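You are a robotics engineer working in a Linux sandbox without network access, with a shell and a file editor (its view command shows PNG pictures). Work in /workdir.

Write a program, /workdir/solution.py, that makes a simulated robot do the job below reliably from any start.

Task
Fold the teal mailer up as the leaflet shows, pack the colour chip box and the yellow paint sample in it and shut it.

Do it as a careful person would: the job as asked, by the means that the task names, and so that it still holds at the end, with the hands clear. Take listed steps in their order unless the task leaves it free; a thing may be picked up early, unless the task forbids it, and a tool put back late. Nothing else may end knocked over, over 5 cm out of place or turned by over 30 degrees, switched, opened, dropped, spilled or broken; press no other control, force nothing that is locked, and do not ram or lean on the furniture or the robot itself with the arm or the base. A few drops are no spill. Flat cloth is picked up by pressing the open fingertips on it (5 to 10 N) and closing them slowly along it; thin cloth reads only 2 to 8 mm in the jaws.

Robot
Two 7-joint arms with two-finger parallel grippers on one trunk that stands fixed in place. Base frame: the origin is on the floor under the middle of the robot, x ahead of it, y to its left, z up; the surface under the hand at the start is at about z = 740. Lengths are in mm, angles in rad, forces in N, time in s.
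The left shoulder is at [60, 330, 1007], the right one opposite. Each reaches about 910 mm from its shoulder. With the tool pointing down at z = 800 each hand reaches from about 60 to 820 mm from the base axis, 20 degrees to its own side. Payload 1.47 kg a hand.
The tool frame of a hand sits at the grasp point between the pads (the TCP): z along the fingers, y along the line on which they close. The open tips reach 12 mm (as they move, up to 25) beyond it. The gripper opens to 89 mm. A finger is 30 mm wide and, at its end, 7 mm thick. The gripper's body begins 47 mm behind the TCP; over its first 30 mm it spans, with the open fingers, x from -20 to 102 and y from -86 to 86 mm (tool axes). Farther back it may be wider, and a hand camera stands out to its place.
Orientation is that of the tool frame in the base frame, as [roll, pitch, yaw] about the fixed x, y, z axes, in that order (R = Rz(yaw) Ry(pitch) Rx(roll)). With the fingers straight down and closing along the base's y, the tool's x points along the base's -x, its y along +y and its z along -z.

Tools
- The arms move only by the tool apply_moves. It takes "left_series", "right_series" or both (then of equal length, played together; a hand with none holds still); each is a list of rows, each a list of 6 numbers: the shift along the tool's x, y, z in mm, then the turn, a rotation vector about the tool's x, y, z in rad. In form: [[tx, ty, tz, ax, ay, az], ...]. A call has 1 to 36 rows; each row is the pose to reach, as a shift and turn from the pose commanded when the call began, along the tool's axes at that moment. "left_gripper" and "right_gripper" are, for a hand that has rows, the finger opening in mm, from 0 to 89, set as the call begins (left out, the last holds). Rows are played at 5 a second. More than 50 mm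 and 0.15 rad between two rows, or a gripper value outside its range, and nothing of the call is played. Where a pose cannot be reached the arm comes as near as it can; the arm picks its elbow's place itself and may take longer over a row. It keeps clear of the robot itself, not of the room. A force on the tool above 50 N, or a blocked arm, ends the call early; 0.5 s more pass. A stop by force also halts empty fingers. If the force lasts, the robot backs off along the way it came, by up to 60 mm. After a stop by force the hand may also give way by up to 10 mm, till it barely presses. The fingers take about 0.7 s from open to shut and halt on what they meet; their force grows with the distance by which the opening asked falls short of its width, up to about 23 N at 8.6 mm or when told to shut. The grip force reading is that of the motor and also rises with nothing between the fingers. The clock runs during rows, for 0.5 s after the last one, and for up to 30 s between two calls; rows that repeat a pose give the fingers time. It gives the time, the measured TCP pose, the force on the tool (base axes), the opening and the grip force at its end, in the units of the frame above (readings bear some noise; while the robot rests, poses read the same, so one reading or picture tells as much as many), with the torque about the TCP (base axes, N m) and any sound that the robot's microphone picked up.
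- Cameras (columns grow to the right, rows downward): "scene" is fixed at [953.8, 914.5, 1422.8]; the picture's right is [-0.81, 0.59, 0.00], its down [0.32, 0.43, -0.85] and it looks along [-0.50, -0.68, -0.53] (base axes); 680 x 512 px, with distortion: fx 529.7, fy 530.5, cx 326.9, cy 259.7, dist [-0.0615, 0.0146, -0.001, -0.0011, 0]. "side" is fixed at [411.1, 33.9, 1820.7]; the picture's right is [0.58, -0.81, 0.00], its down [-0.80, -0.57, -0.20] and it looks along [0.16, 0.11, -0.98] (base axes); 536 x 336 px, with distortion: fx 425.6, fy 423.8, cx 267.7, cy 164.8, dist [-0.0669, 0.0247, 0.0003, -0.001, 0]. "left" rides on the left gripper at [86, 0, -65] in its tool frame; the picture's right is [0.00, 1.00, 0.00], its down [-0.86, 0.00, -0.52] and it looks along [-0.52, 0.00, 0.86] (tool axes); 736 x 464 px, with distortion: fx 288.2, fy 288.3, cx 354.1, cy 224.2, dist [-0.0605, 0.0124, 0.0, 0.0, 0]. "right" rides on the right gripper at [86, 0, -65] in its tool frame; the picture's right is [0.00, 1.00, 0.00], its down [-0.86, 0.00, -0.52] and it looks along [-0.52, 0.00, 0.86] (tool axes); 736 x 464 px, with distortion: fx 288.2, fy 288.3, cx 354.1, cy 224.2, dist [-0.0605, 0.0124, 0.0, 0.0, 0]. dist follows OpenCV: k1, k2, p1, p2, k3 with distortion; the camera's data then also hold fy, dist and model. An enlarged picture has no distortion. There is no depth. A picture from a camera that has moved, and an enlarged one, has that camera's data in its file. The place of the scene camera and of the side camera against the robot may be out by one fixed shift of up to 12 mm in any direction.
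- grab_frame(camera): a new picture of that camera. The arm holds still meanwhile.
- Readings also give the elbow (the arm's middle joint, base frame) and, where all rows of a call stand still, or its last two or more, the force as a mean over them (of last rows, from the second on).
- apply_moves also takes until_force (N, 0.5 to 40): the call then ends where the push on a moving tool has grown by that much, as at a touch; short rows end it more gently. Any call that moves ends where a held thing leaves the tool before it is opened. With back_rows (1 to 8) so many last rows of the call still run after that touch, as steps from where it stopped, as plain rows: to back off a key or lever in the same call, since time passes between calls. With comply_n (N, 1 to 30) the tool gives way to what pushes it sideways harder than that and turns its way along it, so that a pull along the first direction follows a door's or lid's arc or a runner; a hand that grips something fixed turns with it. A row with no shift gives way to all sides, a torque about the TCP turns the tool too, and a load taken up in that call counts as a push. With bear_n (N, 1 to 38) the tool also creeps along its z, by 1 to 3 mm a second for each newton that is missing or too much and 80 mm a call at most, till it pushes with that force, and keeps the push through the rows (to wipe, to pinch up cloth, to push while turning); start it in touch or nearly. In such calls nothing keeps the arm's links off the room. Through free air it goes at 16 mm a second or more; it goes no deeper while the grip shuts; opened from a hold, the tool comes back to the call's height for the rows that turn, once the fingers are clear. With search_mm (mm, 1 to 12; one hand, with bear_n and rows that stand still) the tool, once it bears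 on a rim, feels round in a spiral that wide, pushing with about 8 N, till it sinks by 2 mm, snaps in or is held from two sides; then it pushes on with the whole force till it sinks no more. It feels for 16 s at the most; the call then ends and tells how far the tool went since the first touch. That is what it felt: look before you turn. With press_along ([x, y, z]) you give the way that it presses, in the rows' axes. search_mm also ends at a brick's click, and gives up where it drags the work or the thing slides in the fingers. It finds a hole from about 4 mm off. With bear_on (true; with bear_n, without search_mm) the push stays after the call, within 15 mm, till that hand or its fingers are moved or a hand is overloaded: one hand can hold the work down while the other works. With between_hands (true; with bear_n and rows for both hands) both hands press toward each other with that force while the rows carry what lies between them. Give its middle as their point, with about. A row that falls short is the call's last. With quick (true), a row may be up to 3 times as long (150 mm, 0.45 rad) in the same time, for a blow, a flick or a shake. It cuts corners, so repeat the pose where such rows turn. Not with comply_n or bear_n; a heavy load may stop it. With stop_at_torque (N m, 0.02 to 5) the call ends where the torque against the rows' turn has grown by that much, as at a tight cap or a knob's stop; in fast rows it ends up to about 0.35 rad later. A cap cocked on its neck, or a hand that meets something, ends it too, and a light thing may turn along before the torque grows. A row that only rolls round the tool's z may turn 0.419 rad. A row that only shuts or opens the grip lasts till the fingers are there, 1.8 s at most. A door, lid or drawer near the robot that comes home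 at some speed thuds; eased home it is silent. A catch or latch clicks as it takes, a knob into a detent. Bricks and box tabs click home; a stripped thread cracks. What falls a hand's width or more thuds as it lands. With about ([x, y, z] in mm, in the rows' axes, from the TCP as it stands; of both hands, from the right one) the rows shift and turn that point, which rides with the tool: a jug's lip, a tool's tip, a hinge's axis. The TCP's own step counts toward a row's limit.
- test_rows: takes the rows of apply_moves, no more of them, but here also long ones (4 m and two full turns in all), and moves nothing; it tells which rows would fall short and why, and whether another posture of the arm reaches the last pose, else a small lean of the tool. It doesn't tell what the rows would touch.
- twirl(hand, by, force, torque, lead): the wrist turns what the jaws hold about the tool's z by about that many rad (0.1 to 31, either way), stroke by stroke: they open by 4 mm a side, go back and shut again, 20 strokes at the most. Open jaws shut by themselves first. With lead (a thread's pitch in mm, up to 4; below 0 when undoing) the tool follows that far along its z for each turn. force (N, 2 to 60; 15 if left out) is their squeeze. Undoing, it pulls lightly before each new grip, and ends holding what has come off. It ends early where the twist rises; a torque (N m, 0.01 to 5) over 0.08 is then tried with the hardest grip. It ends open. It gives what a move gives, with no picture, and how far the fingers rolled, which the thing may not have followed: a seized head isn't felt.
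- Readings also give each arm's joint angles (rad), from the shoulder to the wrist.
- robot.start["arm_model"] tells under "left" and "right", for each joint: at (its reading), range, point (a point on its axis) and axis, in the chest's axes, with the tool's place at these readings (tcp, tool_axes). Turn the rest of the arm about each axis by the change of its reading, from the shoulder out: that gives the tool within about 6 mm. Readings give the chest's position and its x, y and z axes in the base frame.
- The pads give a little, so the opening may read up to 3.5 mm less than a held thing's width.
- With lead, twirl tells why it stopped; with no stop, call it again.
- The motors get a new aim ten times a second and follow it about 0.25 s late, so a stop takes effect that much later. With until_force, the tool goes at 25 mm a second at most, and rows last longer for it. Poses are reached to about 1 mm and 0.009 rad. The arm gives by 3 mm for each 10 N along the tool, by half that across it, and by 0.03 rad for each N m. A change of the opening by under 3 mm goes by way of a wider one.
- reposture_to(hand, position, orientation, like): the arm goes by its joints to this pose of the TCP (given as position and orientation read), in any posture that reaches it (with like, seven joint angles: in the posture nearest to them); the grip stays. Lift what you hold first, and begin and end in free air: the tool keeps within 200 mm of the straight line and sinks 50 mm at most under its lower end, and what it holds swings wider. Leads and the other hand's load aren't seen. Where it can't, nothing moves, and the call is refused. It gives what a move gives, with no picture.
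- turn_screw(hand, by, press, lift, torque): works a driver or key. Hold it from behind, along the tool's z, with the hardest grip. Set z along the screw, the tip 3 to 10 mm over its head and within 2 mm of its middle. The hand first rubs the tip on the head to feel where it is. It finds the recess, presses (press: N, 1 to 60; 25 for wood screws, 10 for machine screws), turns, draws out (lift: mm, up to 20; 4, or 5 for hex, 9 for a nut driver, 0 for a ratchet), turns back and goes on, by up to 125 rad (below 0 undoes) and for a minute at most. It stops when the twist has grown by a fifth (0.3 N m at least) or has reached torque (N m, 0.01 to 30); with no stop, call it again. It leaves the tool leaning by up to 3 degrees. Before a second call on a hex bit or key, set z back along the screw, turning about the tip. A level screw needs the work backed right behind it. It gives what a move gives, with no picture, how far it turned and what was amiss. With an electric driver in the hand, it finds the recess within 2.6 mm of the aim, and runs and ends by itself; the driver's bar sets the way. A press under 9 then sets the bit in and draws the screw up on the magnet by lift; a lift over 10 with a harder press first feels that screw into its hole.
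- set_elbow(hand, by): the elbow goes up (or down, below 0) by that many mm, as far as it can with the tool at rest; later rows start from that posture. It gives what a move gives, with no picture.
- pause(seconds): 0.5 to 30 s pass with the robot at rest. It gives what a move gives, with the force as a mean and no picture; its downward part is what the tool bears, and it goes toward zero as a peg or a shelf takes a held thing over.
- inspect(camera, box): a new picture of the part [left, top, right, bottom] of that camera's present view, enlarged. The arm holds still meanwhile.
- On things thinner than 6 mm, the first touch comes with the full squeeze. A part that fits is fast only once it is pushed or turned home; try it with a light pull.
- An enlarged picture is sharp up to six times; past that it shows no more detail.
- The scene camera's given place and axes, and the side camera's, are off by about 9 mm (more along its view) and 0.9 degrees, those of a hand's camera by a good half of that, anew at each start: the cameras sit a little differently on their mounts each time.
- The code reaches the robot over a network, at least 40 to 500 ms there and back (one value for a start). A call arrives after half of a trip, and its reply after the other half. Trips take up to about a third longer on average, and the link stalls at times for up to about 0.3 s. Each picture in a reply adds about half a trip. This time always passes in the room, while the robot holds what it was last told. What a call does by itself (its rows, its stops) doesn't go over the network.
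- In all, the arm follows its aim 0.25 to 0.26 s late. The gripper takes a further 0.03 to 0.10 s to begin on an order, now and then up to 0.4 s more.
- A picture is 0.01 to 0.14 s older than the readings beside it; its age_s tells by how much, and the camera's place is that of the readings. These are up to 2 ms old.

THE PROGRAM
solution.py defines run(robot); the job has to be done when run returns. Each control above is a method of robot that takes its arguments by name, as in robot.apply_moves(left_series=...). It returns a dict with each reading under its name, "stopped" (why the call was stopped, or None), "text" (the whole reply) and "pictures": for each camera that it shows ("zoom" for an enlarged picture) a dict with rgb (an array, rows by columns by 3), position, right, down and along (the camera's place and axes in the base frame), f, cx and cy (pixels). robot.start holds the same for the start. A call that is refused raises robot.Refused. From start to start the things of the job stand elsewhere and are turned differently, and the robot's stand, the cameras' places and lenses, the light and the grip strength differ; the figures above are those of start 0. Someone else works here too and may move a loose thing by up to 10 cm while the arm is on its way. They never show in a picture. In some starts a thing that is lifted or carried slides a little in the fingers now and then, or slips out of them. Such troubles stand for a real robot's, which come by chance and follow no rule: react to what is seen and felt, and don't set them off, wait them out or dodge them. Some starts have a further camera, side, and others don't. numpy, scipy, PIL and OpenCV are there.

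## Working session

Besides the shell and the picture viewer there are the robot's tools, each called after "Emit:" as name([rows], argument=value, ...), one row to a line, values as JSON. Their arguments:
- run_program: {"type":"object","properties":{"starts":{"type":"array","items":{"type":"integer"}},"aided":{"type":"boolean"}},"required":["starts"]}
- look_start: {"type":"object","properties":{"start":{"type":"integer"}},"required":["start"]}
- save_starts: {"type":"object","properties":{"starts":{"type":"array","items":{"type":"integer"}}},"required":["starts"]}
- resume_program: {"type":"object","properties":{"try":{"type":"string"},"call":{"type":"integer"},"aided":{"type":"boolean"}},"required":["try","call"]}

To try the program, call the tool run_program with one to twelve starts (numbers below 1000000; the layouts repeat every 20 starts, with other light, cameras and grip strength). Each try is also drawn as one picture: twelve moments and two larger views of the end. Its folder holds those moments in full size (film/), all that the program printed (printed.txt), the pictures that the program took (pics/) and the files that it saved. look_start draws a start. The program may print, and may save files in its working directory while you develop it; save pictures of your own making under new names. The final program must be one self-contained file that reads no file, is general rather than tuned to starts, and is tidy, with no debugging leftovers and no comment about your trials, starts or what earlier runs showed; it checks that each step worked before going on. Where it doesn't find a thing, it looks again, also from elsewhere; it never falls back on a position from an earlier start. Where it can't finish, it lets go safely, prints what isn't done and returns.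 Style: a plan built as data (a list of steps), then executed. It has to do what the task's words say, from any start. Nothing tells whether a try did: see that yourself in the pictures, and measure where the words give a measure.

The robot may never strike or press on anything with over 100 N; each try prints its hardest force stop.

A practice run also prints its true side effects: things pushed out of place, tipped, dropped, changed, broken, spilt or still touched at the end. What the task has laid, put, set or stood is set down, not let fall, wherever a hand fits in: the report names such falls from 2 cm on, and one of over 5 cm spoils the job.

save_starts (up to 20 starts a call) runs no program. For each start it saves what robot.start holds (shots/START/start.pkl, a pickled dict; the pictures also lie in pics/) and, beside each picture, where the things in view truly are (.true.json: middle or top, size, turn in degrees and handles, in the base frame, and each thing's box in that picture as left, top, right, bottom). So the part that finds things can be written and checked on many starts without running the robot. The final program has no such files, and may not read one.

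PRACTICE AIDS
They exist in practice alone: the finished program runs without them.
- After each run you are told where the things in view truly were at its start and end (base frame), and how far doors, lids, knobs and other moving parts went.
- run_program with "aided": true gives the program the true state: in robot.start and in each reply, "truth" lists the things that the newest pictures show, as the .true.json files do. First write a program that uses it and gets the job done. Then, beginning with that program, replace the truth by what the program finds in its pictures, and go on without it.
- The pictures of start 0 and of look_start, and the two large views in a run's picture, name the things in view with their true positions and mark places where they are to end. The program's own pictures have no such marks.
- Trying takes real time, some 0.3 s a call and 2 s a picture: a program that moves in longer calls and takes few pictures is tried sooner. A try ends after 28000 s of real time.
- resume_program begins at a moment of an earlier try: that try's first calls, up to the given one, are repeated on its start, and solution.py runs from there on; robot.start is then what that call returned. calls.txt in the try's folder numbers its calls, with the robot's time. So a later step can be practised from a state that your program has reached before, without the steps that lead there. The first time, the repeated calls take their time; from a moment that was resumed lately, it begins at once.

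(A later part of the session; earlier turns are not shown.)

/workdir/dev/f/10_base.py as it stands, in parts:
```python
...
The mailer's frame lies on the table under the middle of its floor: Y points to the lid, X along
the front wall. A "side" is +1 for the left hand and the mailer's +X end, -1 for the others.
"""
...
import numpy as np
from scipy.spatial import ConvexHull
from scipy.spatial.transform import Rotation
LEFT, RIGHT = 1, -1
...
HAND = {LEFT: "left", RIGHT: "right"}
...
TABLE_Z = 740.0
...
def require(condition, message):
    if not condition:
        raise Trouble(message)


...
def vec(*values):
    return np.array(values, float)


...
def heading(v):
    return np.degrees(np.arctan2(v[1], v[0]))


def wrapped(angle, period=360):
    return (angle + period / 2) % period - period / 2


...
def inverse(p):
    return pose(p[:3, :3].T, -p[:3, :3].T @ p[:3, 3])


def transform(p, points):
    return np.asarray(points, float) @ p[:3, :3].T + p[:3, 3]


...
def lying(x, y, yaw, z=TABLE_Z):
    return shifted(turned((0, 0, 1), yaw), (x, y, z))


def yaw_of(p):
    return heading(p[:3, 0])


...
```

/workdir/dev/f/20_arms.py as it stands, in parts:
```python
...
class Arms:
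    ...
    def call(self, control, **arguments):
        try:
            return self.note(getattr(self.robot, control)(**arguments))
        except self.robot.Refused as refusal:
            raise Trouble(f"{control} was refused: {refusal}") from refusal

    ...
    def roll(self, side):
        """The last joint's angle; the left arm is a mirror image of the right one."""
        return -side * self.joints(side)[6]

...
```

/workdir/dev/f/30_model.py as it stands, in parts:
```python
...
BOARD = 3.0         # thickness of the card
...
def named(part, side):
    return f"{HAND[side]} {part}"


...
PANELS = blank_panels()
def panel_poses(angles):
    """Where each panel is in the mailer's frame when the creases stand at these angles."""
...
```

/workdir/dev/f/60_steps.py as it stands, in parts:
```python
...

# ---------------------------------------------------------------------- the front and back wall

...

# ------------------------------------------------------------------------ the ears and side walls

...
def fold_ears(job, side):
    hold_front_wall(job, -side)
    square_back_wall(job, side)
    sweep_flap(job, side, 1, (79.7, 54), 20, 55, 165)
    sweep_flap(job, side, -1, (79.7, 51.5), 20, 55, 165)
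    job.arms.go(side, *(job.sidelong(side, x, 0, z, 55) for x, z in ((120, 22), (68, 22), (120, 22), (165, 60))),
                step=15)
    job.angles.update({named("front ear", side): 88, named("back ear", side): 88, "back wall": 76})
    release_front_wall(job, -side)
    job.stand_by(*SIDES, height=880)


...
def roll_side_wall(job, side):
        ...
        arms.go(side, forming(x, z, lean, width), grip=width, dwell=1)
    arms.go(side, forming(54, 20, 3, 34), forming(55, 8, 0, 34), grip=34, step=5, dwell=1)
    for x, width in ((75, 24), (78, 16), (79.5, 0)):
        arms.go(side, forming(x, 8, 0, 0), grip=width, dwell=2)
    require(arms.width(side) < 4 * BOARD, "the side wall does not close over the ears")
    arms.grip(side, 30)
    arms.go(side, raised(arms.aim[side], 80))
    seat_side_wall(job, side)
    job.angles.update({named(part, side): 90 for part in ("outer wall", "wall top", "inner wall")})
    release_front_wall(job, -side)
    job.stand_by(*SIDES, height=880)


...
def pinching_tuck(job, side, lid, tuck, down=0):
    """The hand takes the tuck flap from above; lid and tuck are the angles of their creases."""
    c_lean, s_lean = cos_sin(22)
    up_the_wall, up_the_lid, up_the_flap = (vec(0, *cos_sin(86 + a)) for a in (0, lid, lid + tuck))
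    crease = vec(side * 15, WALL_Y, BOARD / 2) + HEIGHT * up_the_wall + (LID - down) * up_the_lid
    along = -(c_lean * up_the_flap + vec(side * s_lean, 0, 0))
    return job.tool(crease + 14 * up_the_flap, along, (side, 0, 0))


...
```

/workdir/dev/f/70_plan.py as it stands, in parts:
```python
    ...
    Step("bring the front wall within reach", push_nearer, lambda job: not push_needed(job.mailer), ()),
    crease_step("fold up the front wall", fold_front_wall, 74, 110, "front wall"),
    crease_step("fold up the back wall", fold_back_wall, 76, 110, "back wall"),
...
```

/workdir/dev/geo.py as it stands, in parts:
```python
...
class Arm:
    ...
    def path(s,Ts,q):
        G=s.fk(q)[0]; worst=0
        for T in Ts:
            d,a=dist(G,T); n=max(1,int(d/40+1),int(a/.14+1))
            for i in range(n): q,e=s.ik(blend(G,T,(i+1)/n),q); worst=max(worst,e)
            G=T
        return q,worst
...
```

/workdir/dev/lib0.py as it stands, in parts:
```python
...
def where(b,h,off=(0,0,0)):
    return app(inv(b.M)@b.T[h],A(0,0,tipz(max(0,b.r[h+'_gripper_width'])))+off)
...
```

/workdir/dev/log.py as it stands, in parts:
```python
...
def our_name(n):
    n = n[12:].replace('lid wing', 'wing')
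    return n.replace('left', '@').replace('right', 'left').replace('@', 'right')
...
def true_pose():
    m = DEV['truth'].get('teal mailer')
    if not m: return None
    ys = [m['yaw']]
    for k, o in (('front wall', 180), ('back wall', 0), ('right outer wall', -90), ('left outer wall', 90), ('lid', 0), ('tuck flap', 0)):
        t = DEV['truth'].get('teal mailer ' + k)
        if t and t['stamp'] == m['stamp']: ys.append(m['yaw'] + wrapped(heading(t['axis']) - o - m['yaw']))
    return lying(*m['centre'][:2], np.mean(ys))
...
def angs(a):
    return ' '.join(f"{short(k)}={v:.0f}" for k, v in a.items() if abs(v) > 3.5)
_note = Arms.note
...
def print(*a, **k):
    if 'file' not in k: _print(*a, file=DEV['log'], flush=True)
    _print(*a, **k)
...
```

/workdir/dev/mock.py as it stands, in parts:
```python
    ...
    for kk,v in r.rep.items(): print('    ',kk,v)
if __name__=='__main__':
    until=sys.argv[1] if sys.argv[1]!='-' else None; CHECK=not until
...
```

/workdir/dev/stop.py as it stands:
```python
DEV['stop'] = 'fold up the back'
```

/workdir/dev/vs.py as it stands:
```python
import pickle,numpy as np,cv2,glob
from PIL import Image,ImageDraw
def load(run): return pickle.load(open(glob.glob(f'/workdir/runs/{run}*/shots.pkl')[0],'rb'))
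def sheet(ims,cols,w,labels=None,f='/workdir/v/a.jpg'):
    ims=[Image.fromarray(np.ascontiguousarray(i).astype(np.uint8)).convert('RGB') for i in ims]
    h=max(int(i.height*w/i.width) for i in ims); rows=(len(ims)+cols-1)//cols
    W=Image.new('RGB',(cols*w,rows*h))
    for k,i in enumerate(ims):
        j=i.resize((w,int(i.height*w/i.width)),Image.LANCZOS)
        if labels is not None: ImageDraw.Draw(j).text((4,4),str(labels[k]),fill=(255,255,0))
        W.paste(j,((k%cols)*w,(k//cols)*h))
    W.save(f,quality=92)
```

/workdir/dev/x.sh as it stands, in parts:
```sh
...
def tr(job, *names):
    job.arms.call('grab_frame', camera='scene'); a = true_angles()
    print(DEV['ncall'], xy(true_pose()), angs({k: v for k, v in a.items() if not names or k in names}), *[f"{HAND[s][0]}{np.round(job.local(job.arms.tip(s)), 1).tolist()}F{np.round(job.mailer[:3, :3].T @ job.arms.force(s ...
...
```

View /workdir/v/a.jpg

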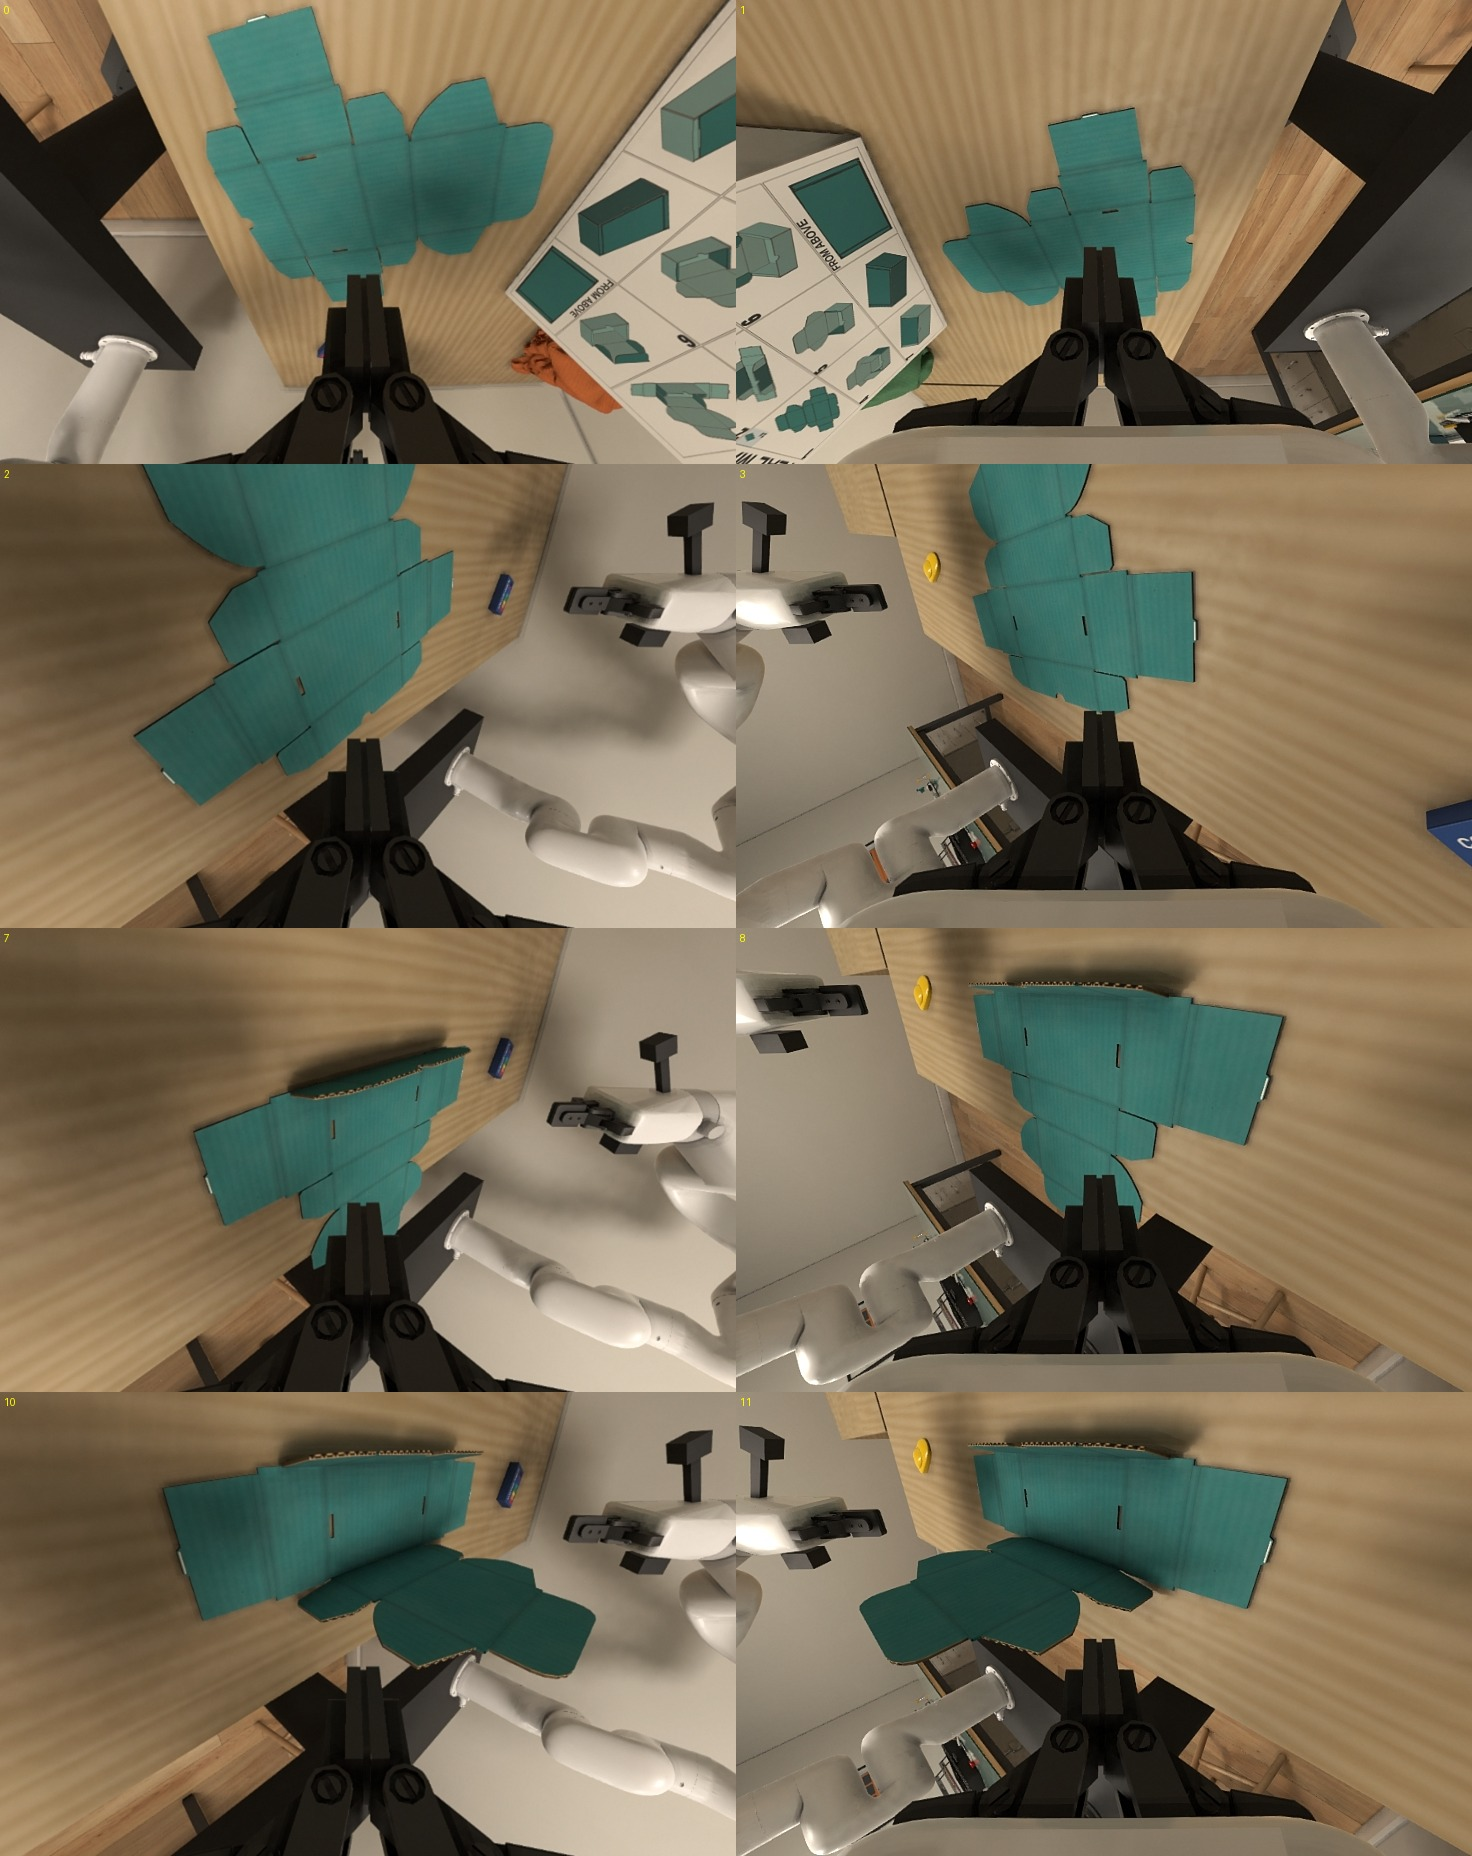

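```bash
cd /workdir && python3 - <<'E'
import sys; sys.path.insert(0,'/workdir/dev')
from vs import *
S=load('046')['shots']; I=[16,17,22,23,28,29,33,34,35,36,44,45]
sheet([S[i]['picture']['rgb'] for i in I],3,560,I)
for i in (0,1): print({k:(np.round(v,3).tolist() if k not in('rgb','model') else '') for k,v in S[i]['picture'].items()})
E
```

```text
{'position': [589.0, 317.3, 1026.1], 'right': [1.0, -0.002, 0.001], 'down': [-0.002, -0.736, 0.677], 'along': [-0.0, -0.677, -0.736], 'f': 288.2, 'cx': 354.1, 'cy': 224.2, 'fy': 288.3, 'dist': [-0.06, 0.012, 0.0, 0.0, 0.0], 'model': '', 'age_s': 0.127, 'rgb': ''}
{'position': [588.0, -237.2, 1025.8], 'right': [-1.0, -0.001, -0.0], 'down': [-0.001, 0.736, 0.676], 'along': [-0.0, 0.676, -0.736], 'f': 288.2, 'cx': 354.1, 'cy': 224.2, 'fy': 288.3, 'dist': [-0.06, 0.012, 0.0, 0.0, 0.0], 'model': '', 'age_s': 0.103, 'rgb': ''}
```

View /workdir/v/a.jpg

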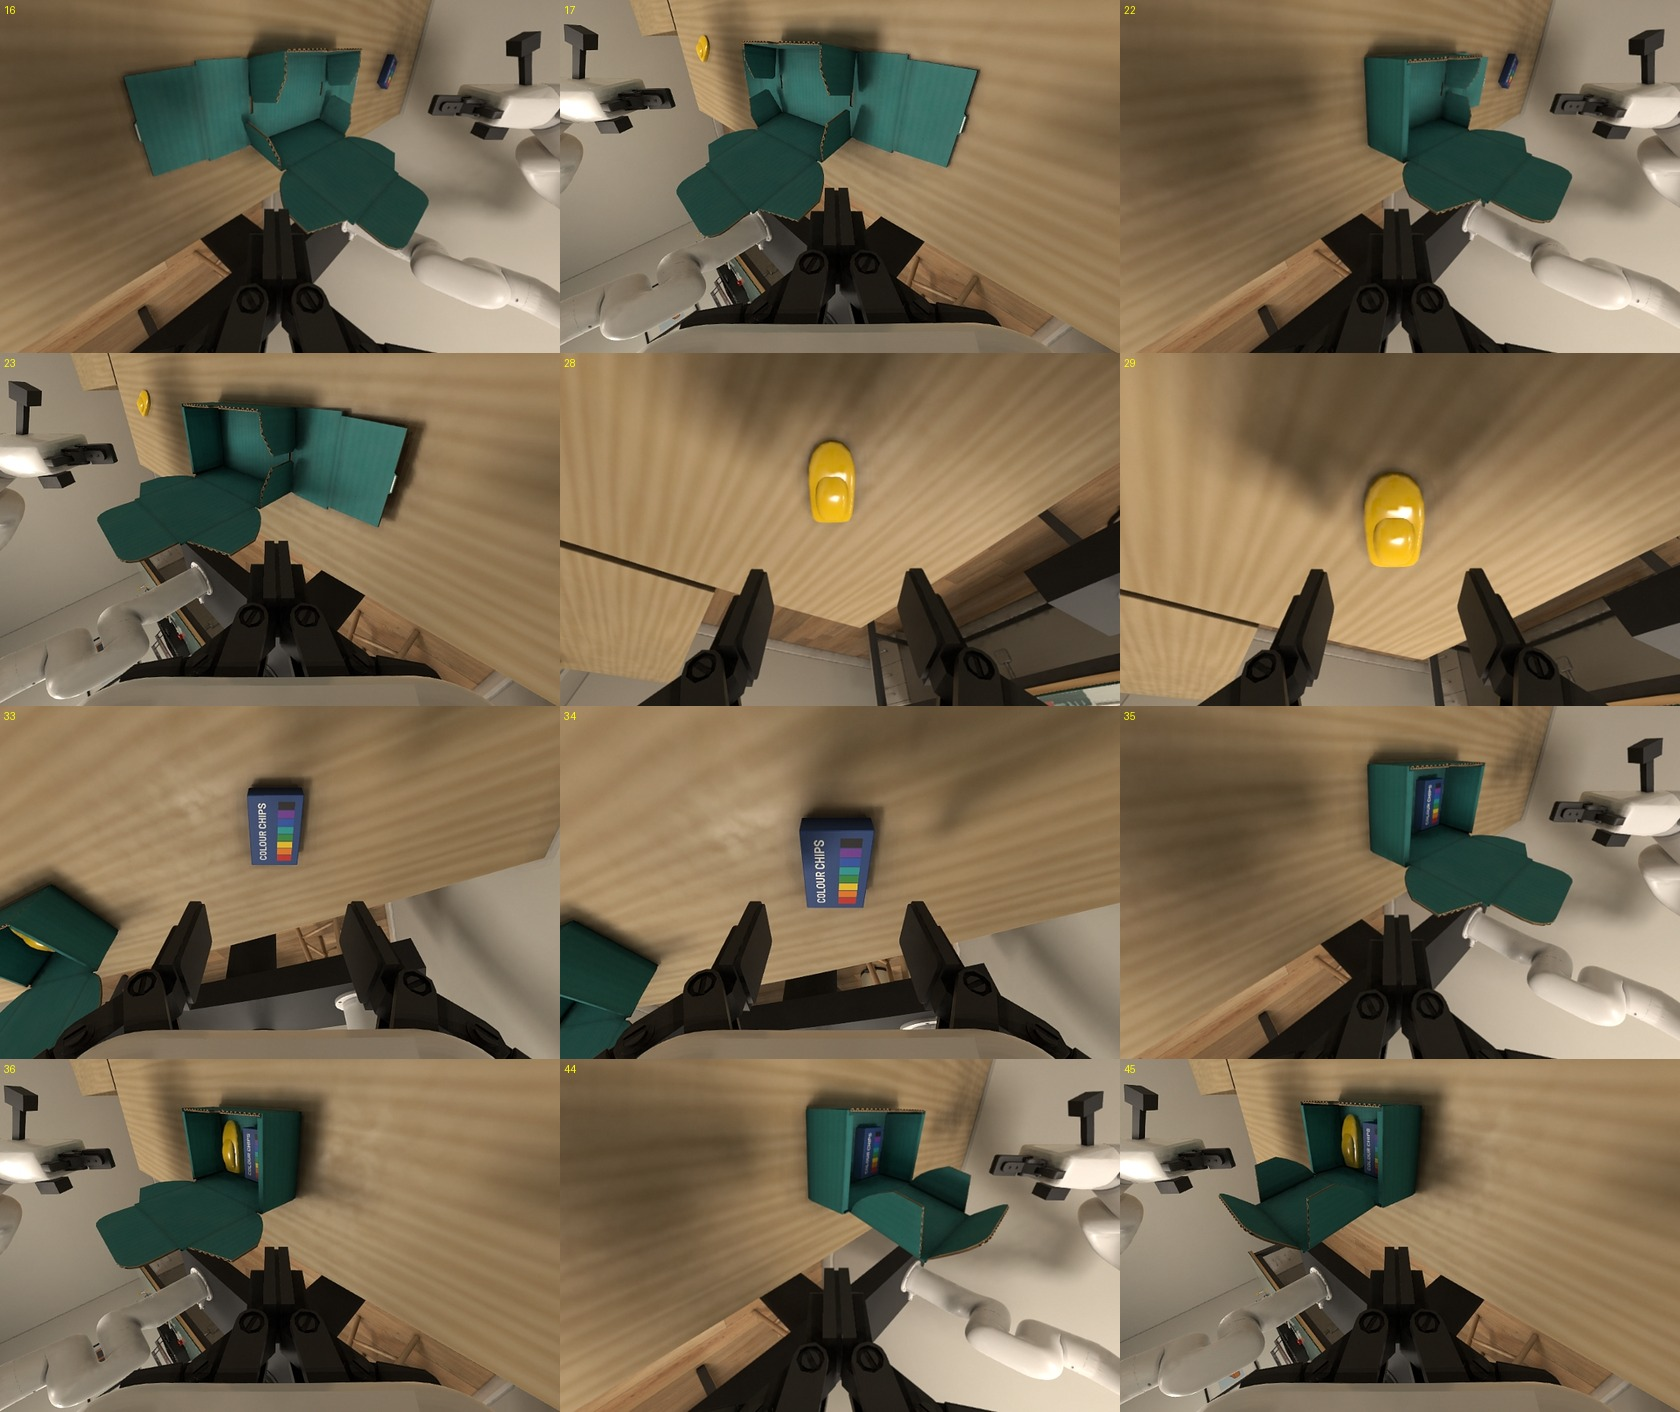

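```bash
cd /workdir && cat > /tmp/col.py <<'E'
import sys; sys.path.insert(0,'/workdir/dev')
import pickle,json,numpy as np,cv2,glob
from vs import sheet
ims=[];lab=[]
for k in range(20):
    P=pickle.load(open(f'/workdir/shots/{k}/start.pkl','rb'))['pictures']; o=f'{k:2d} '
    for n in ('left','right','scene','side'):
        if n not in P: continue
        rgb=P[n]['rgb']; r,g,b=np.float32(rgb).transpose(2,0,1); t=r+g+b+15
        S=[(np.minimum(g,b)-r)/t,(np.minimum(r,g)-b)/t,(b-np.maximum(r,g))/t]
        T={x['name']:x for x in json.load(open(f'/workdir/shots/{k}/pics/000_{n}.true.json'))['things']}
        o+=f'| {n[:2]} '
        for s,nm,q in zip(S,('teal mailer','yellow paint sample','colour chip box'),(60,80,80)):
            bx=T.get(nm,{}).get('box')
            v=s[max(bx[1],0):bx[3],max(bx[0],0):bx[2]] if bx else np.zeros(0)
            o+=(f'{100*np.percentile(v,q):3.0f}' if v.size else '  -')
        o+=f' bg{100*np.percentile(S[1],97):3.0f}{100*np.percentile(S[2],99):3.0f} '
    print(o)
E
python3 /tmp/col.py
```

```text
 0 | le  19 31  - bg 11 -1 | ri  17 31 16 bg 10 -1 | sc  18 31 17 bg 10 -1 | si  15 32 10 bg 13 -3 
 1 | le  18 32  - bg 12 -2 | ri  17 29 15 bg 10 -2 | sc  17 32 15 bg 10 -0 | si  17 31 12 bg 10 -2 
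 2 | le  15 32  - bg 12 -3 | ri  15 30 15 bg 11 -3 | sc  16 34 10 bg 11  0 | si  16 26 13 bg 11 -1 
 3 | le  16 32 12 bg 11 -3 | ri  17 30 15 bg 10 -1 | sc  15 31 13 bg 11 -1 | si  17 27  8 bg 11 -1 
 4 | le  18 30  - bg 11 -1 | ri  18 29 16 bg 10 -1 | sc  17 31 14 bg 10 -1 | si  20 31 14 bg  8  1 
 5 | le  17 32 15 bg 11 -2 | ri  19  - 18 bg 10 -0 | sc  17 33 10 bg 10 -1 | si  17 31 13 bg 10 -1 
 6 | le  16 32 14 bg 12 -3 | ri  16  -  - bg 12 -2 | sc  17 32 14 bg 12  0 | si  16 30 10 bg 11 -1 
 7 | le  17 31  - bg 10 -0 | ri  22 28 21 bg  7  4 | sc  20 31 19 bg  8  2 | si  19 26 13 bg  9  1 
 8 | le  16 32 13 bg 11 -2 | ri  18  - 15 bg 10 -2 | sc  18 34 16 bg 12 -1 | si  19 29 17 bg  9  0 
 9 | le  17 31 18 bg 10 -0 | ri  18 31 18 bg  9  0 | sc  18 31 13 bg 10  0 | si  19 31 14 bg  9  1 
10 | le  17 31 16 bg 11 -1 | ri  19 29 18 bg  9  0 | sc  18 32 13 bg 10 -1 | si  16 28 15 bg 10  0 
11 | le  19 31 16 bg  8  1 | ri  20  - 17 bg 10  2 | sc  20 29 16 bg  9  1 | si  20 29 18 bg 10  2 
12 | le  17 33  - bg 11 -2 | ri  18 29 14 bg 11 -2 | sc  13 32 11 bg 12 -4 | si  16 31  - bg 11  0 
13 | le  20 32 18 bg 11  0 | ri  18 29 17 bg 10 -1 | sc  19 32 16 bg  9  0 | si  19 28  - bg  9  0 
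14 | le  17 32 15 bg 10 -1 | ri  17  - 17 bg 10 -1 | sc  18 31 16 bg 10 -0 | si  19 21 11 bg 10  0 
15 | le  19 30 18 bg  9  1 | ri  20 29 19 bg  9  1 | sc  20 33 19 bg  9  2 | si  19  - 12 bg  9  1 
16 | le  19 32 18 bg  9  0 | ri  20 28 19 bg  8  1 | sc  19 28 14 bg  9  0 | si  19 24 16 bg  8  2 
17 | le   - 32  - bg 11 -4 | ri  19 31 18 bg 10 -1 | sc  21 34 18 bg  9  1 | si  18 31 11 bg 10 -0 
18 | le  18 32 17 bg 11 -1 | ri  20 32 19 bg  9  0 | sc  18 32 16 bg 10  0 | si  19 31 14 bg 10  0 
19 | le  19 30 17 bg 10 -0 | ri  20  - 13 bg 10  1 | sc  19 33 18 bg  9  1 | si  20 28 15 bg  9  2 
```

```bash
cd /workdir && cat > dev/f/40_eyes.py <<'E'


# --------------------------------------------------------------------------------------- seeing

TEAL = 0.075        # least score of the card's colour
MOVES = ("x", "y", "yaw")


def colour_scores(rgb):
    """How teal, yellow and blue each pixel is, whatever its brightness."""
    r, g, b = np.float32(rgb).transpose(2, 0, 1)
    total = r + g + b + 15
    return {"teal": (np.minimum(g, b) - r) / total, "yellow": (np.minimum(r, g) - b) / total,
            "blue": (b - np.maximum(r, g)) / total}, total


def sampled(image, pixels):
    """The image's values at pixels given as columns and rows; 0 outside it."""
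    return map_coordinates(image, (pixels[..., 1], pixels[..., 0]), order=1)


def resampled(outline, spacing=5):
    corners = np.array(outline, float)
    return np.vstack([np.linspace(a, b, int(np.linalg.norm(b - a) / spacing) + 1, endpoint=False)
                      for a, b in zip(corners, np.roll(corners, -1, axis=0))])


RIMS = {name: resampled(panel.outline) for name, panel in PANELS.items()}


class View:
    """A picture, its camera and what is teal in it."""

    def __init__(self, camera, picture, corrections):
        self.camera, self.corrections = camera, corrections
        self.given = pose(np.transpose([picture[axis] for axis in ("right", "down", "along")]), picture["position"])
        self.focal, self.centre = vec(picture["f"], picture.get("fy", picture["f"])), vec(picture["cx"], picture["cy"])
        self.distortion = np.array(picture.get("dist", np.zeros(5)), float)
        self.scores, brightness = colour_scores(picture["rgb"])
        # From -1 to 1; a black pixel tells nothing, as it may be a finger in front of the card.
        teal = np.clip(self.scores["teal"] / TEAL - 1, -1, 1)
        self.evidence = np.where(teal < 0, teal * np.clip(brightness / 60 - 1.2, 0, 1), teal)
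        fine = np.uint8(cv2.resize(self.scores["teal"], None, fx=2, fy=2) > TEAL)
        outside, inside = (cv2.distanceTransform(mask, cv2.DIST_L2, 5) for mask in (1 - fine, fine))
        self.distance = cv2.resize(outside - inside + fine - 0.5, None, fx=0.5, fy=0.5) / 2

    def pose(self):
        error = self.corrections.get(self.camera, np.zeros(6))
        return self.given @ pose(cv2.Rodrigues(np.radians(error[3:]))[0], error[:3])

    def project(self, points):
        local = transform(inverse(self.pose()), points)
        flat = np.clip(local[..., :2] / np.maximum(local[..., 2:], 1), -3, 3)
        k1, k2, p1, p2, k3 = self.distortion
        square = (flat ** 2).sum(axis=-1, keepdims=True)
        tangential = 2 * flat * (flat @ (p2, p1))[..., None] + square * (p2, p1)
        return (flat * (1 + square * (k1 + square * (k2 + square * k3))) + tangential) * self.focal + self.centre

    def on_level(self, pixel, z):
        """The point at height z that a pixel shows."""
        flat = cv2.undistortPoints(((pixel - self.centre) / self.focal).reshape(1, 1, 2), np.eye(3), self.distortion)
        camera = self.pose()
        ray = camera[:3, :3] @ vec(*flat.ravel(), 1)
        return camera[:3, 3] + ray * (z - camera[2, 3]) / min(ray[2], -0.01)

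    def shows(self, pixels, margin=3):
        return ((pixels > margin) & (pixels < np.flip(self.evidence.shape) - margin - 1)).all(axis=-1)

    def rims(self, poses):
        """For each panel, the pixels round the face that it turns to the camera."""
        eye = self.pose()[:3, 3]
        faces = [transform(p, np.c_[RIMS[name], np.full(len(RIMS[name]), BOARD * ((eye - p[:3, 3]) @ p[:3, 2] > 1))])
                 for name, p in poses.items()]
        return np.split(self.project(np.vstack(faces)), np.cumsum([len(face) for face in faces[:-1]]))

    def draw(self, poses):
        """The mailer's silhouette, the pixels on its panels' rims and their outward steps."""
        rims, silhouette, outward = self.rims(poses), np.zeros(self.evidence.shape, np.uint8), []
        for rim in rims:
            cv2.fillPoly(silhouette, [np.int32(np.round(rim * 16))], 1, shift=4)
            tangent = (np.roll(rim, -1, axis=0) - np.roll(rim, 1, axis=0)) / 2
            outward.append(tangent[:, ::-1] * (1, -1) * np.sign(cv2.contourArea(np.float32(rim), True)))
        return silhouette, np.vstack(rims), np.vstack(outward)

    def agreement(self, poses):
        """How well the panels cover what is teal and their rims lie on its edges, in pixels."""
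        silhouette, rims, outward = self.draw(poses)
        length = np.linalg.norm(outward, axis=1)
        normal = outward / (length[:, None] + 1e-6)
        contrast = sampled(self.evidence, rims - 2 * normal) - sampled(self.evidence, rims + 1.5 * normal)
        return self.evidence[silhouette > 0].sum() + 2 * contrast @ length

    def outermost(self, poses):
        """Which of the rims' pixels lie on the silhouette's outline."""
        silhouette, rims, outward = self.draw(poses)
        beyond = rims + 3 * outward / (np.linalg.norm(outward, axis=1, keepdims=True) + 1e-6)
        return self.shows(rims) & (sampled(silhouette, beyond.round()) == 0)

    def misses(self, poses, chosen):
        """By how many pixels the chosen points of the rims lie outside what is teal."""
        return sampled(self.distance, np.vstack(self.rims(poses))[chosen])


class Shape(namedtuple("Shape", "mailer angles")):
    """The mailer's pose and the angles of its creases."""

    def changed(self, by):
        angles = {name: angle + by.get(name, 0) for name, angle in self.angles.items()}
        return Shape(self.mailer @ lying(*(by.get(name, 0) for name in MOVES), z=0), angles)

    def poses(self):
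        return {name: self.mailer @ p for name, p in panel_poses(self.angles).items()}


def scan(views, shape, name, changes):
    """Makes that one of the changes to a crease or to the pose which agrees best with the views."""
    def merit(change):
        poses = shape.changed({name: change}).poses()
        return sum(view.agreement(poses) for view in views) - abs(change)

    return shape.changed({name: max((0, *changes), key=merit)})


def refine(views, shape, creases, cameras=(), tolerances=(4, 1.5, 0.8)):
    """Fits the outline to the teal edges by the pose, some creases and some cameras' errors.

    Returns the shape and the share of its outline that lies on such edges.
    """
    names = [*MOVES, *creases]
    corrections = views[0].corrections
    spread = np.r_[[50] * 3, [4] * len(creases), ([2] * 3 + [0.25] * 3) * len(cameras)]

    def poses_at(values):
        corrections.update(zip(cameras, values[len(names):].reshape(-1, 6)))
        return shape.changed(dict(zip(names, values))).poses()

    def misses(values):
        poses = poses_at(values)
        return np.concatenate([view.misses(poses, points) for view, points in zip(views, chosen)])

    fitted = np.zeros(len(spread))
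    for tolerance in tolerances:
        poses = poses_at(fitted)
        chosen = [view.outermost(poses) for view in views]
        for _ in range(4):
            miss = misses(fitted)
            slope = np.transpose([(misses(fitted + step) - miss) / step.sum() for step in np.eye(len(fitted)) * 0.2])
            weighted = slope.T / (1 + (miss / tolerance) ** 2) ** 2
            fitted -= np.linalg.solve(weighted @ slope + np.diag(spread ** -2.0), weighted @ miss + fitted / spread ** 2)
    miss = misses(fitted)
    return shape.changed(dict(zip(names, fitted))), (np.abs(miss) < 1.5).sum() / (len(miss) + 50)


class Eyes:
    """Takes pictures and finds the mailer and the goods in them."""

    def __init__(self, arms, pictures):
        self.arms = arms
        self.corrections = {}       # each camera's shift and turn from where it is said to be
        self.start_views = [View(camera, picture, self.corrections) for camera, picture in pictures.items()]

    def grab(self, camera):
        return View(camera, self.arms.call("grab_frame", camera=camera)["pictures"][camera], self.corrections)

    def look(self, side):
        return self.grab(HAND[side])

    def fixed_views(self):
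        return [self.grab(view.camera) for view in self.start_views if view.camera not in HAND.values()]

    @staticmethod
    def find_blank(views, cell=6):
        """Slides and turns the flat blank over a map of what is teal on the table."""
        xs, ys = np.arange(100, 1050, cell), np.arange(-600, 700, cell)
        table = np.stack(np.broadcast_arrays(xs[None], ys[:, None], TABLE_Z + BOARD), axis=-1)
        teal = sum(np.clip(sampled(view.evidence, view.project(table)), -0.5, 1) for view in views)
        half, best = 280 // cell, (-np.inf, None)
        for yaw in range(0, 360, 4):
            stencil = np.zeros((2 * half + 1,) * 2, np.float32)
            for panel in PANELS.values():
                corners = np.array(panel.outline) @ lying(0, 0, yaw)[:2, :2].T / cell + half
                cv2.fillPoly(stencil, [np.int32(corners.round())], 1)
            _, merit, _, (column, row) = cv2.minMaxLoc(cv2.filter2D(teal, -1, stencil, borderType=cv2.BORDER_CONSTANT))
            best = max(best, (merit, lying(xs[column], ys[row], yaw)), key=lambda match: match[0])
        return best[1]

    @staticmethod
    def calibrate(views, mailer):
        """Finds the flat blank's exact pose together with the errors of the cameras."""
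        shape, share = refine(views, Shape(mailer, dict.fromkeys(PANELS, 0.0)), (),
                              sorted({view.camera for view in views}), (20, 10, 5, 2.5, 1.2, 0.8))
        DEBUG.update(share=share)
        require(share > 0.55, "the flat blank is not to be seen")
        return shape.mailer

    @staticmethod
    def measure_mailer(views, mailer, angles, creases):
        """Measures the mailer, given how it was and which creases may have changed much."""
        def scanned(shape, names, step):
            for name in names:
                changes = np.arange(-120, 121, 6) if name in MOVES else np.arange(-15, 130, step) - shape.angles[name]
                shape = scan(views, shape, name, changes)
            return shape

        shape = Shape(mailer, angles)
        best = refine(views, scanned(scanned(shape, creases, 6), creases, 2.5), list(PANELS)[1:])
        if best[1] < 0.7:
            shape = scanned(shape, [*MOVES, *creases, "front wall", "back wall", "lid"] * 3, 5)
            best = max(best, refine(views, shape, list(PANELS)[1:]), key=lambda fit: fit[1])
        DEBUG.update(share=best[1])
        require(best[1] > 0.4, "the mailer is not to be seen")
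        return best[0]
DEBUG = {}
E
sed -i 's/^from scipy.spatial import ConvexHull/from scipy.ndimage import map_coordinates/' dev/f/10_base.py
cat > dev/vt.py <<'E'
"""offline vision test: vt.py RUN... ; env D=1 draws"""
import sys,os,glob,time,pickle; sys.path.insert(0,'/workdir/dev')
import numpy as np, cv2
from vs import sheet
exec(''.join(open(f).read() for f in sorted(glob.glob('/workdir/dev/f/[1-4]*.py'))))
SHORT = (('outer wall', 'h1'), ('wall top', 'h2'), ('inner wall', 'h3'), ('front ear', 'fe'), ('back ear', 'be'), ('front wall', 'FW'), ('back wall', 'BW'), ('tuck flap', 'tuck'), ('left ', 'L'), ('right ', 'R'))
def short(n):
    for a,b in SHORT: n=n.replace(a,b)
    return n
def our_name(n): return n[12:].replace('lid wing','wing').replace('left','@').replace('right','left').replace('@','right')
def true_pose(T):
    m=T.get('teal mailer')
    if not m: return None
    ys=[m['yaw']]
    for k,o in (('front wall',180),('back wall',0),('right outer wall',-90),('left outer wall',90),('lid',0),('tuck flap',0)):
        t=T.get('teal mailer '+k)
        if t and t['stamp']==m['stamp']: ys.append(m['yaw']+wrapped(heading(t['axis'])-o-m['yaw']))
    return lying(*m['centre'][:2],np.mean(ys))
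def true_angles(s): return {our_name(k):t['now'] for k,t in s['truth'].items() if 'now' in t and t['stamp']==s['moves']}
def err(p,t):
    if t is None or p is None: return 'None' if p is None else f"[{p[0,3]:.1f},{p[1,3]:.1f},{yaw_of(p):.1f}]"
    d=inverse(t)@p; return f"({d[0,3]:4.1f},{d[1,3]:4.1f},{yaw_of(d):4.1f})"
def draw(view,rgb,shape,z=2):
    im=cv2.resize(np.ascontiguousarray(rgb),None,fx=z,fy=z,interpolation=cv2.INTER_CUBIC); poses=shape.poses()
    R=np.vstack(view.rims(poses)); o=view.outermost(poses)
    for p,k in zip(R,o):
        cv2.circle(im,tuple(np.int32(((p+.5)*z-.5)*16)),16 if k else 8,(255,0,0) if k else (255,255,0),-1,cv2.LINE_AA,4)
    return im
def load(f):
    D=pickle.load(open(f+'/shots.pkl','rb')); return D,D['shots']
def calib(D,S,say=True):
    e=Eyes(None,D['start']['pictures']); hand=[s for s in S if s['label'].startswith('find') and s['camera'] in('left','right')][:4]
    V=e.start_views+[View(s['camera'],s['picture'],e.corrections) for s in hand]
    t=time.time(); m0=e.find_blank(V[:-2]); t1=time.time(); m=e.calibrate(V,m0); T=true_pose(D['start']['truth'])
    if say: print('coarse',err(m0,T),'fine',err(m,T),f"share {DEBUG['share']:.2f} {t1-t:.1f}s {time.time()-t1:.1f}s",*[k[0]+str(np.round(v,1).tolist()).replace(' ','') for k,v in e.corrections.items() if k in('left','right')])
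    return e,m,V,[p['rgb'] for p in D['start']['pictures'].values()]+[s['picture']['rgb'] for s in hand]
def surveys(S):
    for i in range(4,len(S)-1):
        if S[i]['camera']=='left' and S[i+1]['camera']=='right' and S[i]['moves']==S[i+1]['moves']: yield i
def creases_of(l):
    s=LEFT if 'left' in l else RIGHT
    for k,v in (('up the front',['front wall']),('up the back',['back wall']),('ears',[named('front ear',s),named('back ear',s)]),('side wall',[named(p,s) for p in("outer wall","wall top","inner wall")]),('wing',[named('wing',s)]),('tuck',['tuck flap']),('shut',['lid'])):
        if k in l: return v
    return []
if __name__=='__main__':
  for r in sys.argv[1:]:
    for f in sorted(glob.glob(f'/workdir/runs/{r}*')):
        D,S=load(f); print(f[14:],end=' '); e,m,V,rgbs=calib(D,S); ims=[]; lab=[]
        if os.environ.get('C'):
            if os.environ.get('D'): sheet([draw(v,r,Shape(m,dict.fromkeys(PANELS,0.))) for v,r in zip(V,rgbs)],2,900)
            continue
        for i in surveys(S):
            V=[View(s['camera'],s['picture'],e.corrections) for s in S[i:i+2]]; t=time.time()
            sh=e.measure_mailer(V,S[i]['mailer'],S[i]['angles'],creases_of(S[i]['label']))
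            sc=S[i+2] if i+2<len(S) and S[i+2]['camera']=='scene' else S[i+1]; A=true_angles(sc)
            print(f"{i:3d} {S[i]['label'][-14:]:14s}",err(sh.mailer,true_pose(sc['truth'])),f"{DEBUG['share']:.2f} {time.time()-t:.1f}s",' '.join(f"{short(k)}={v:.0f}"+(f"({v-A[k]:+.0f})" if k in A else '') for k,v in sh.angles.items() if (k in A and abs(v-A[k])>3.5) or k in creases_of(S[i]['label']) or (k not in A and abs(v-S[i]['angles'][k])>3.5)))
            if str(i) in os.environ.get('D','').split(','): ims+=[draw(v,s['picture']['rgb'],sh) for v,s in zip(V,S[i:i+2])]; lab+=[i,i+1]
        if ims: sheet(ims,2,900,lab)
E
C=1 python3 dev/vt.py 045 046 047
```

```text
045_start9 coarse (-3.6,-2.7, 0.3) fine ( 0.5, 0.1,-0.3) share 0.83 1.2s 5.7s l[-2.3,1.1,-9.0,-0.6,0.1,-0.1] r[2.3,-2.7,1.4,-0.3,-0.2,0.2]
046_start2 coarse ( 1.0,-0.2,-1.6) fine ( 0.0, 0.3, 0.0) share 0.77 1.2s 4.7s l[-2.6,-4.4,0.7,-0.4,0.1,0.2] r[-3.0,5.6,-5.5,-0.5,-0.1,0.1]
047_start1 coarse ( 2.3, 5.2,-0.9) fine (-0.3, 0.1, 0.4) share 0.83 1.2s 4.8s l[0.5,-2.9,-5.1,-0.8,0.3,-0.2] r[1.7,-1.7,2.8,-0.2,-0.3,-0.3]
047_start19 coarse ( 2.1,-2.9,-2.3) fine (-0.7, 0.2,-0.1) share 0.79 1.4s 5.3s l[-3.8,-0.9,4.3,-0.7,-0.2,-0.2] r[0.8,4.2,-0.0,0.1,-0.0,0.2]
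047_start3 coarse ( 5.0, 1.0, 1.0) fine (-0.7,-0.6,-0.3) share 0.83 1.2s 5.9s l[-0.8,0.1,-0.3,-0.5,-0.0,0.3] r[3.0,-7.8,5.2,0.3,-0.2,0.5]
```

```bash
cd /workdir && D=16,22,44 python3 dev/vt.py 045 047 046
```

```text
045_start9 coarse (-3.6,-2.7, 0.3) fine ( 0.5, 0.1,-0.3) share 0.83 1.3s 5.4s l[-2.3,1.1,-9.0,-0.6,0.1,-0.1] r[2.3,-2.7,1.4,-0.3,-0.2,0.2]
  4  and the goods ( 0.3,-0.1,-0.4) 0.78 0.6s 
 11 out of the way ( 0.2,-0.4,-0.4) 0.79 0.5s 
 14 the front wall (-1.5, 1.1,-0.6) 0.68 6.4s FW=85(+0) Rfe=1(+4)
 17  the back wall ( 1.2, 0.7,-0.1) 0.62 5.7s BW=84 lid=6 Lbe=-10(+7) Rbe=1(+18)
047_start1 coarse ( 2.3, 5.2,-0.9) fine (-0.3, 0.1, 0.4) share 0.83 1.4s 5.9s l[0.5,-2.9,-5.1,-0.8,0.3,-0.2] r[1.7,-1.7,2.8,-0.2,-0.3,-0.3]
  4  and the goods (-0.8, 0.1, 0.4) 0.73 1.0s 
 11 out of the way (-0.8,-0.1, 0.4) 0.74 1.1s 
 14 l within reach (-0.9, 0.2, 0.0) 0.70 7.6s 
 17 the front wall ( 0.6, 0.0, 0.5) 0.60 7.2s FW=120
047_start19 coarse ( 2.1,-2.9,-2.3) fine (-0.7, 0.2,-0.1) share 0.79 1.5s 6.3s l[-3.8,-0.9,4.3,-0.7,-0.2,-0.2] r[0.8,4.2,-0.0,0.1,-0.0,0.2]
  4  and the goods (-0.6, 0.4,-0.1) 0.70 8.0s 
  9 out of the way (-0.6, 0.4,-0.1) 0.70 6.4s 
 12 l within reach (-0.6,-0.4, 0.1) 0.70 5.9s 
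 15 the front wall (-0.3,-0.8, 0.1) 0.67 7.2s FW=104(+22)
047_start3 coarse ( 5.0, 1.0, 1.0) fine (-0.7,-0.6,-0.3) share 0.83 1.5s 6.8s l[-0.8,0.1,-0.3,-0.5,-0.0,0.3] r[3.0,-7.8,5.2,0.3,-0.2,0.5]
  4  and the goods (-1.0,-0.5,-0.3) 0.75 0.8s 
  7 l within reach (-0.7,-0.3,-0.6) 0.78 5.1s 
 10 l within reach (-1.0,-0.1,-0.5) 0.80 0.9s 
 13 the front wall (-0.5,-0.0,-0.4) 0.77 1.0s FW=-0
 16 the front wall (-1.6,-0.1,-0.5) 0.65 5.8s FW=81
046_start2 coarse ( 1.0,-0.2,-1.6) fine ( 0.0, 0.3, 0.0) share 0.77 1.2s 5.4s l[-2.6,-4.4,0.7,-0.4,0.1,0.2] r[-3.0,5.6,-5.5,-0.5,-0.1,0.1]
  4  and the goods ( 0.2, 0.0, 0.0) 0.80 0.7s Lwing=-4
  7 the front wall ( 1.4, 0.4, 0.2) 0.61 6.4s FW=81(+0)
 10  the back wall (-0.7, 0.5,-0.1) 0.63 7.1s BW=84
 13 the right ears ( 0.9,-0.5, 0.2) 0.67 10.7s BW=75 Rfe=86(+1) Rbe=84(+2)
 16  the left ears ( 0.1,-0.1, 0.0) 0.61 10.0s BW=72 Lfe=90(+3) Lbe=65(-0)
 19  the left ears ( 0.4,-0.1, 0.0) 0.56 9.5s FW=86 BW=69 Lfe=95(+4) Lbe=86(+1)
 22 left side wall (-1.0, 2.0, 0.7) 0.59 10.7s FW=97 Lbe=85(-4) Lh1=87(-2) Lh2=99(+12) Lh3=88(-5) Rwing=-4(-4)
 25 ight side wall ( 0.2, 1.7,-0.1) 0.49 11.4s FW=93 Rbe=83(-7) Rh1=90(+0) Rh2=48(-46) Rh3=127(+41)
 30 w paint sample (-0.4, 1.7,-0.2) 0.52 5.8s FW=98
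 35 olour chip box (-0.3, 2.3, 0.3) 0.50 5.1s FW=98
 38 id's left wing ( 0.0, 0.3,-1.1) 0.48 6.5s FW=98 Lwing=50(-37)
 41 d's right wing ( 0.8, 0.9,-0.8) 0.46 6.4s FW=98 Rwing=90(+2)
 44  the tuck flap (-1.4, 0.6,-0.9) 0.44 6.5s FW=98 tuck=53
```

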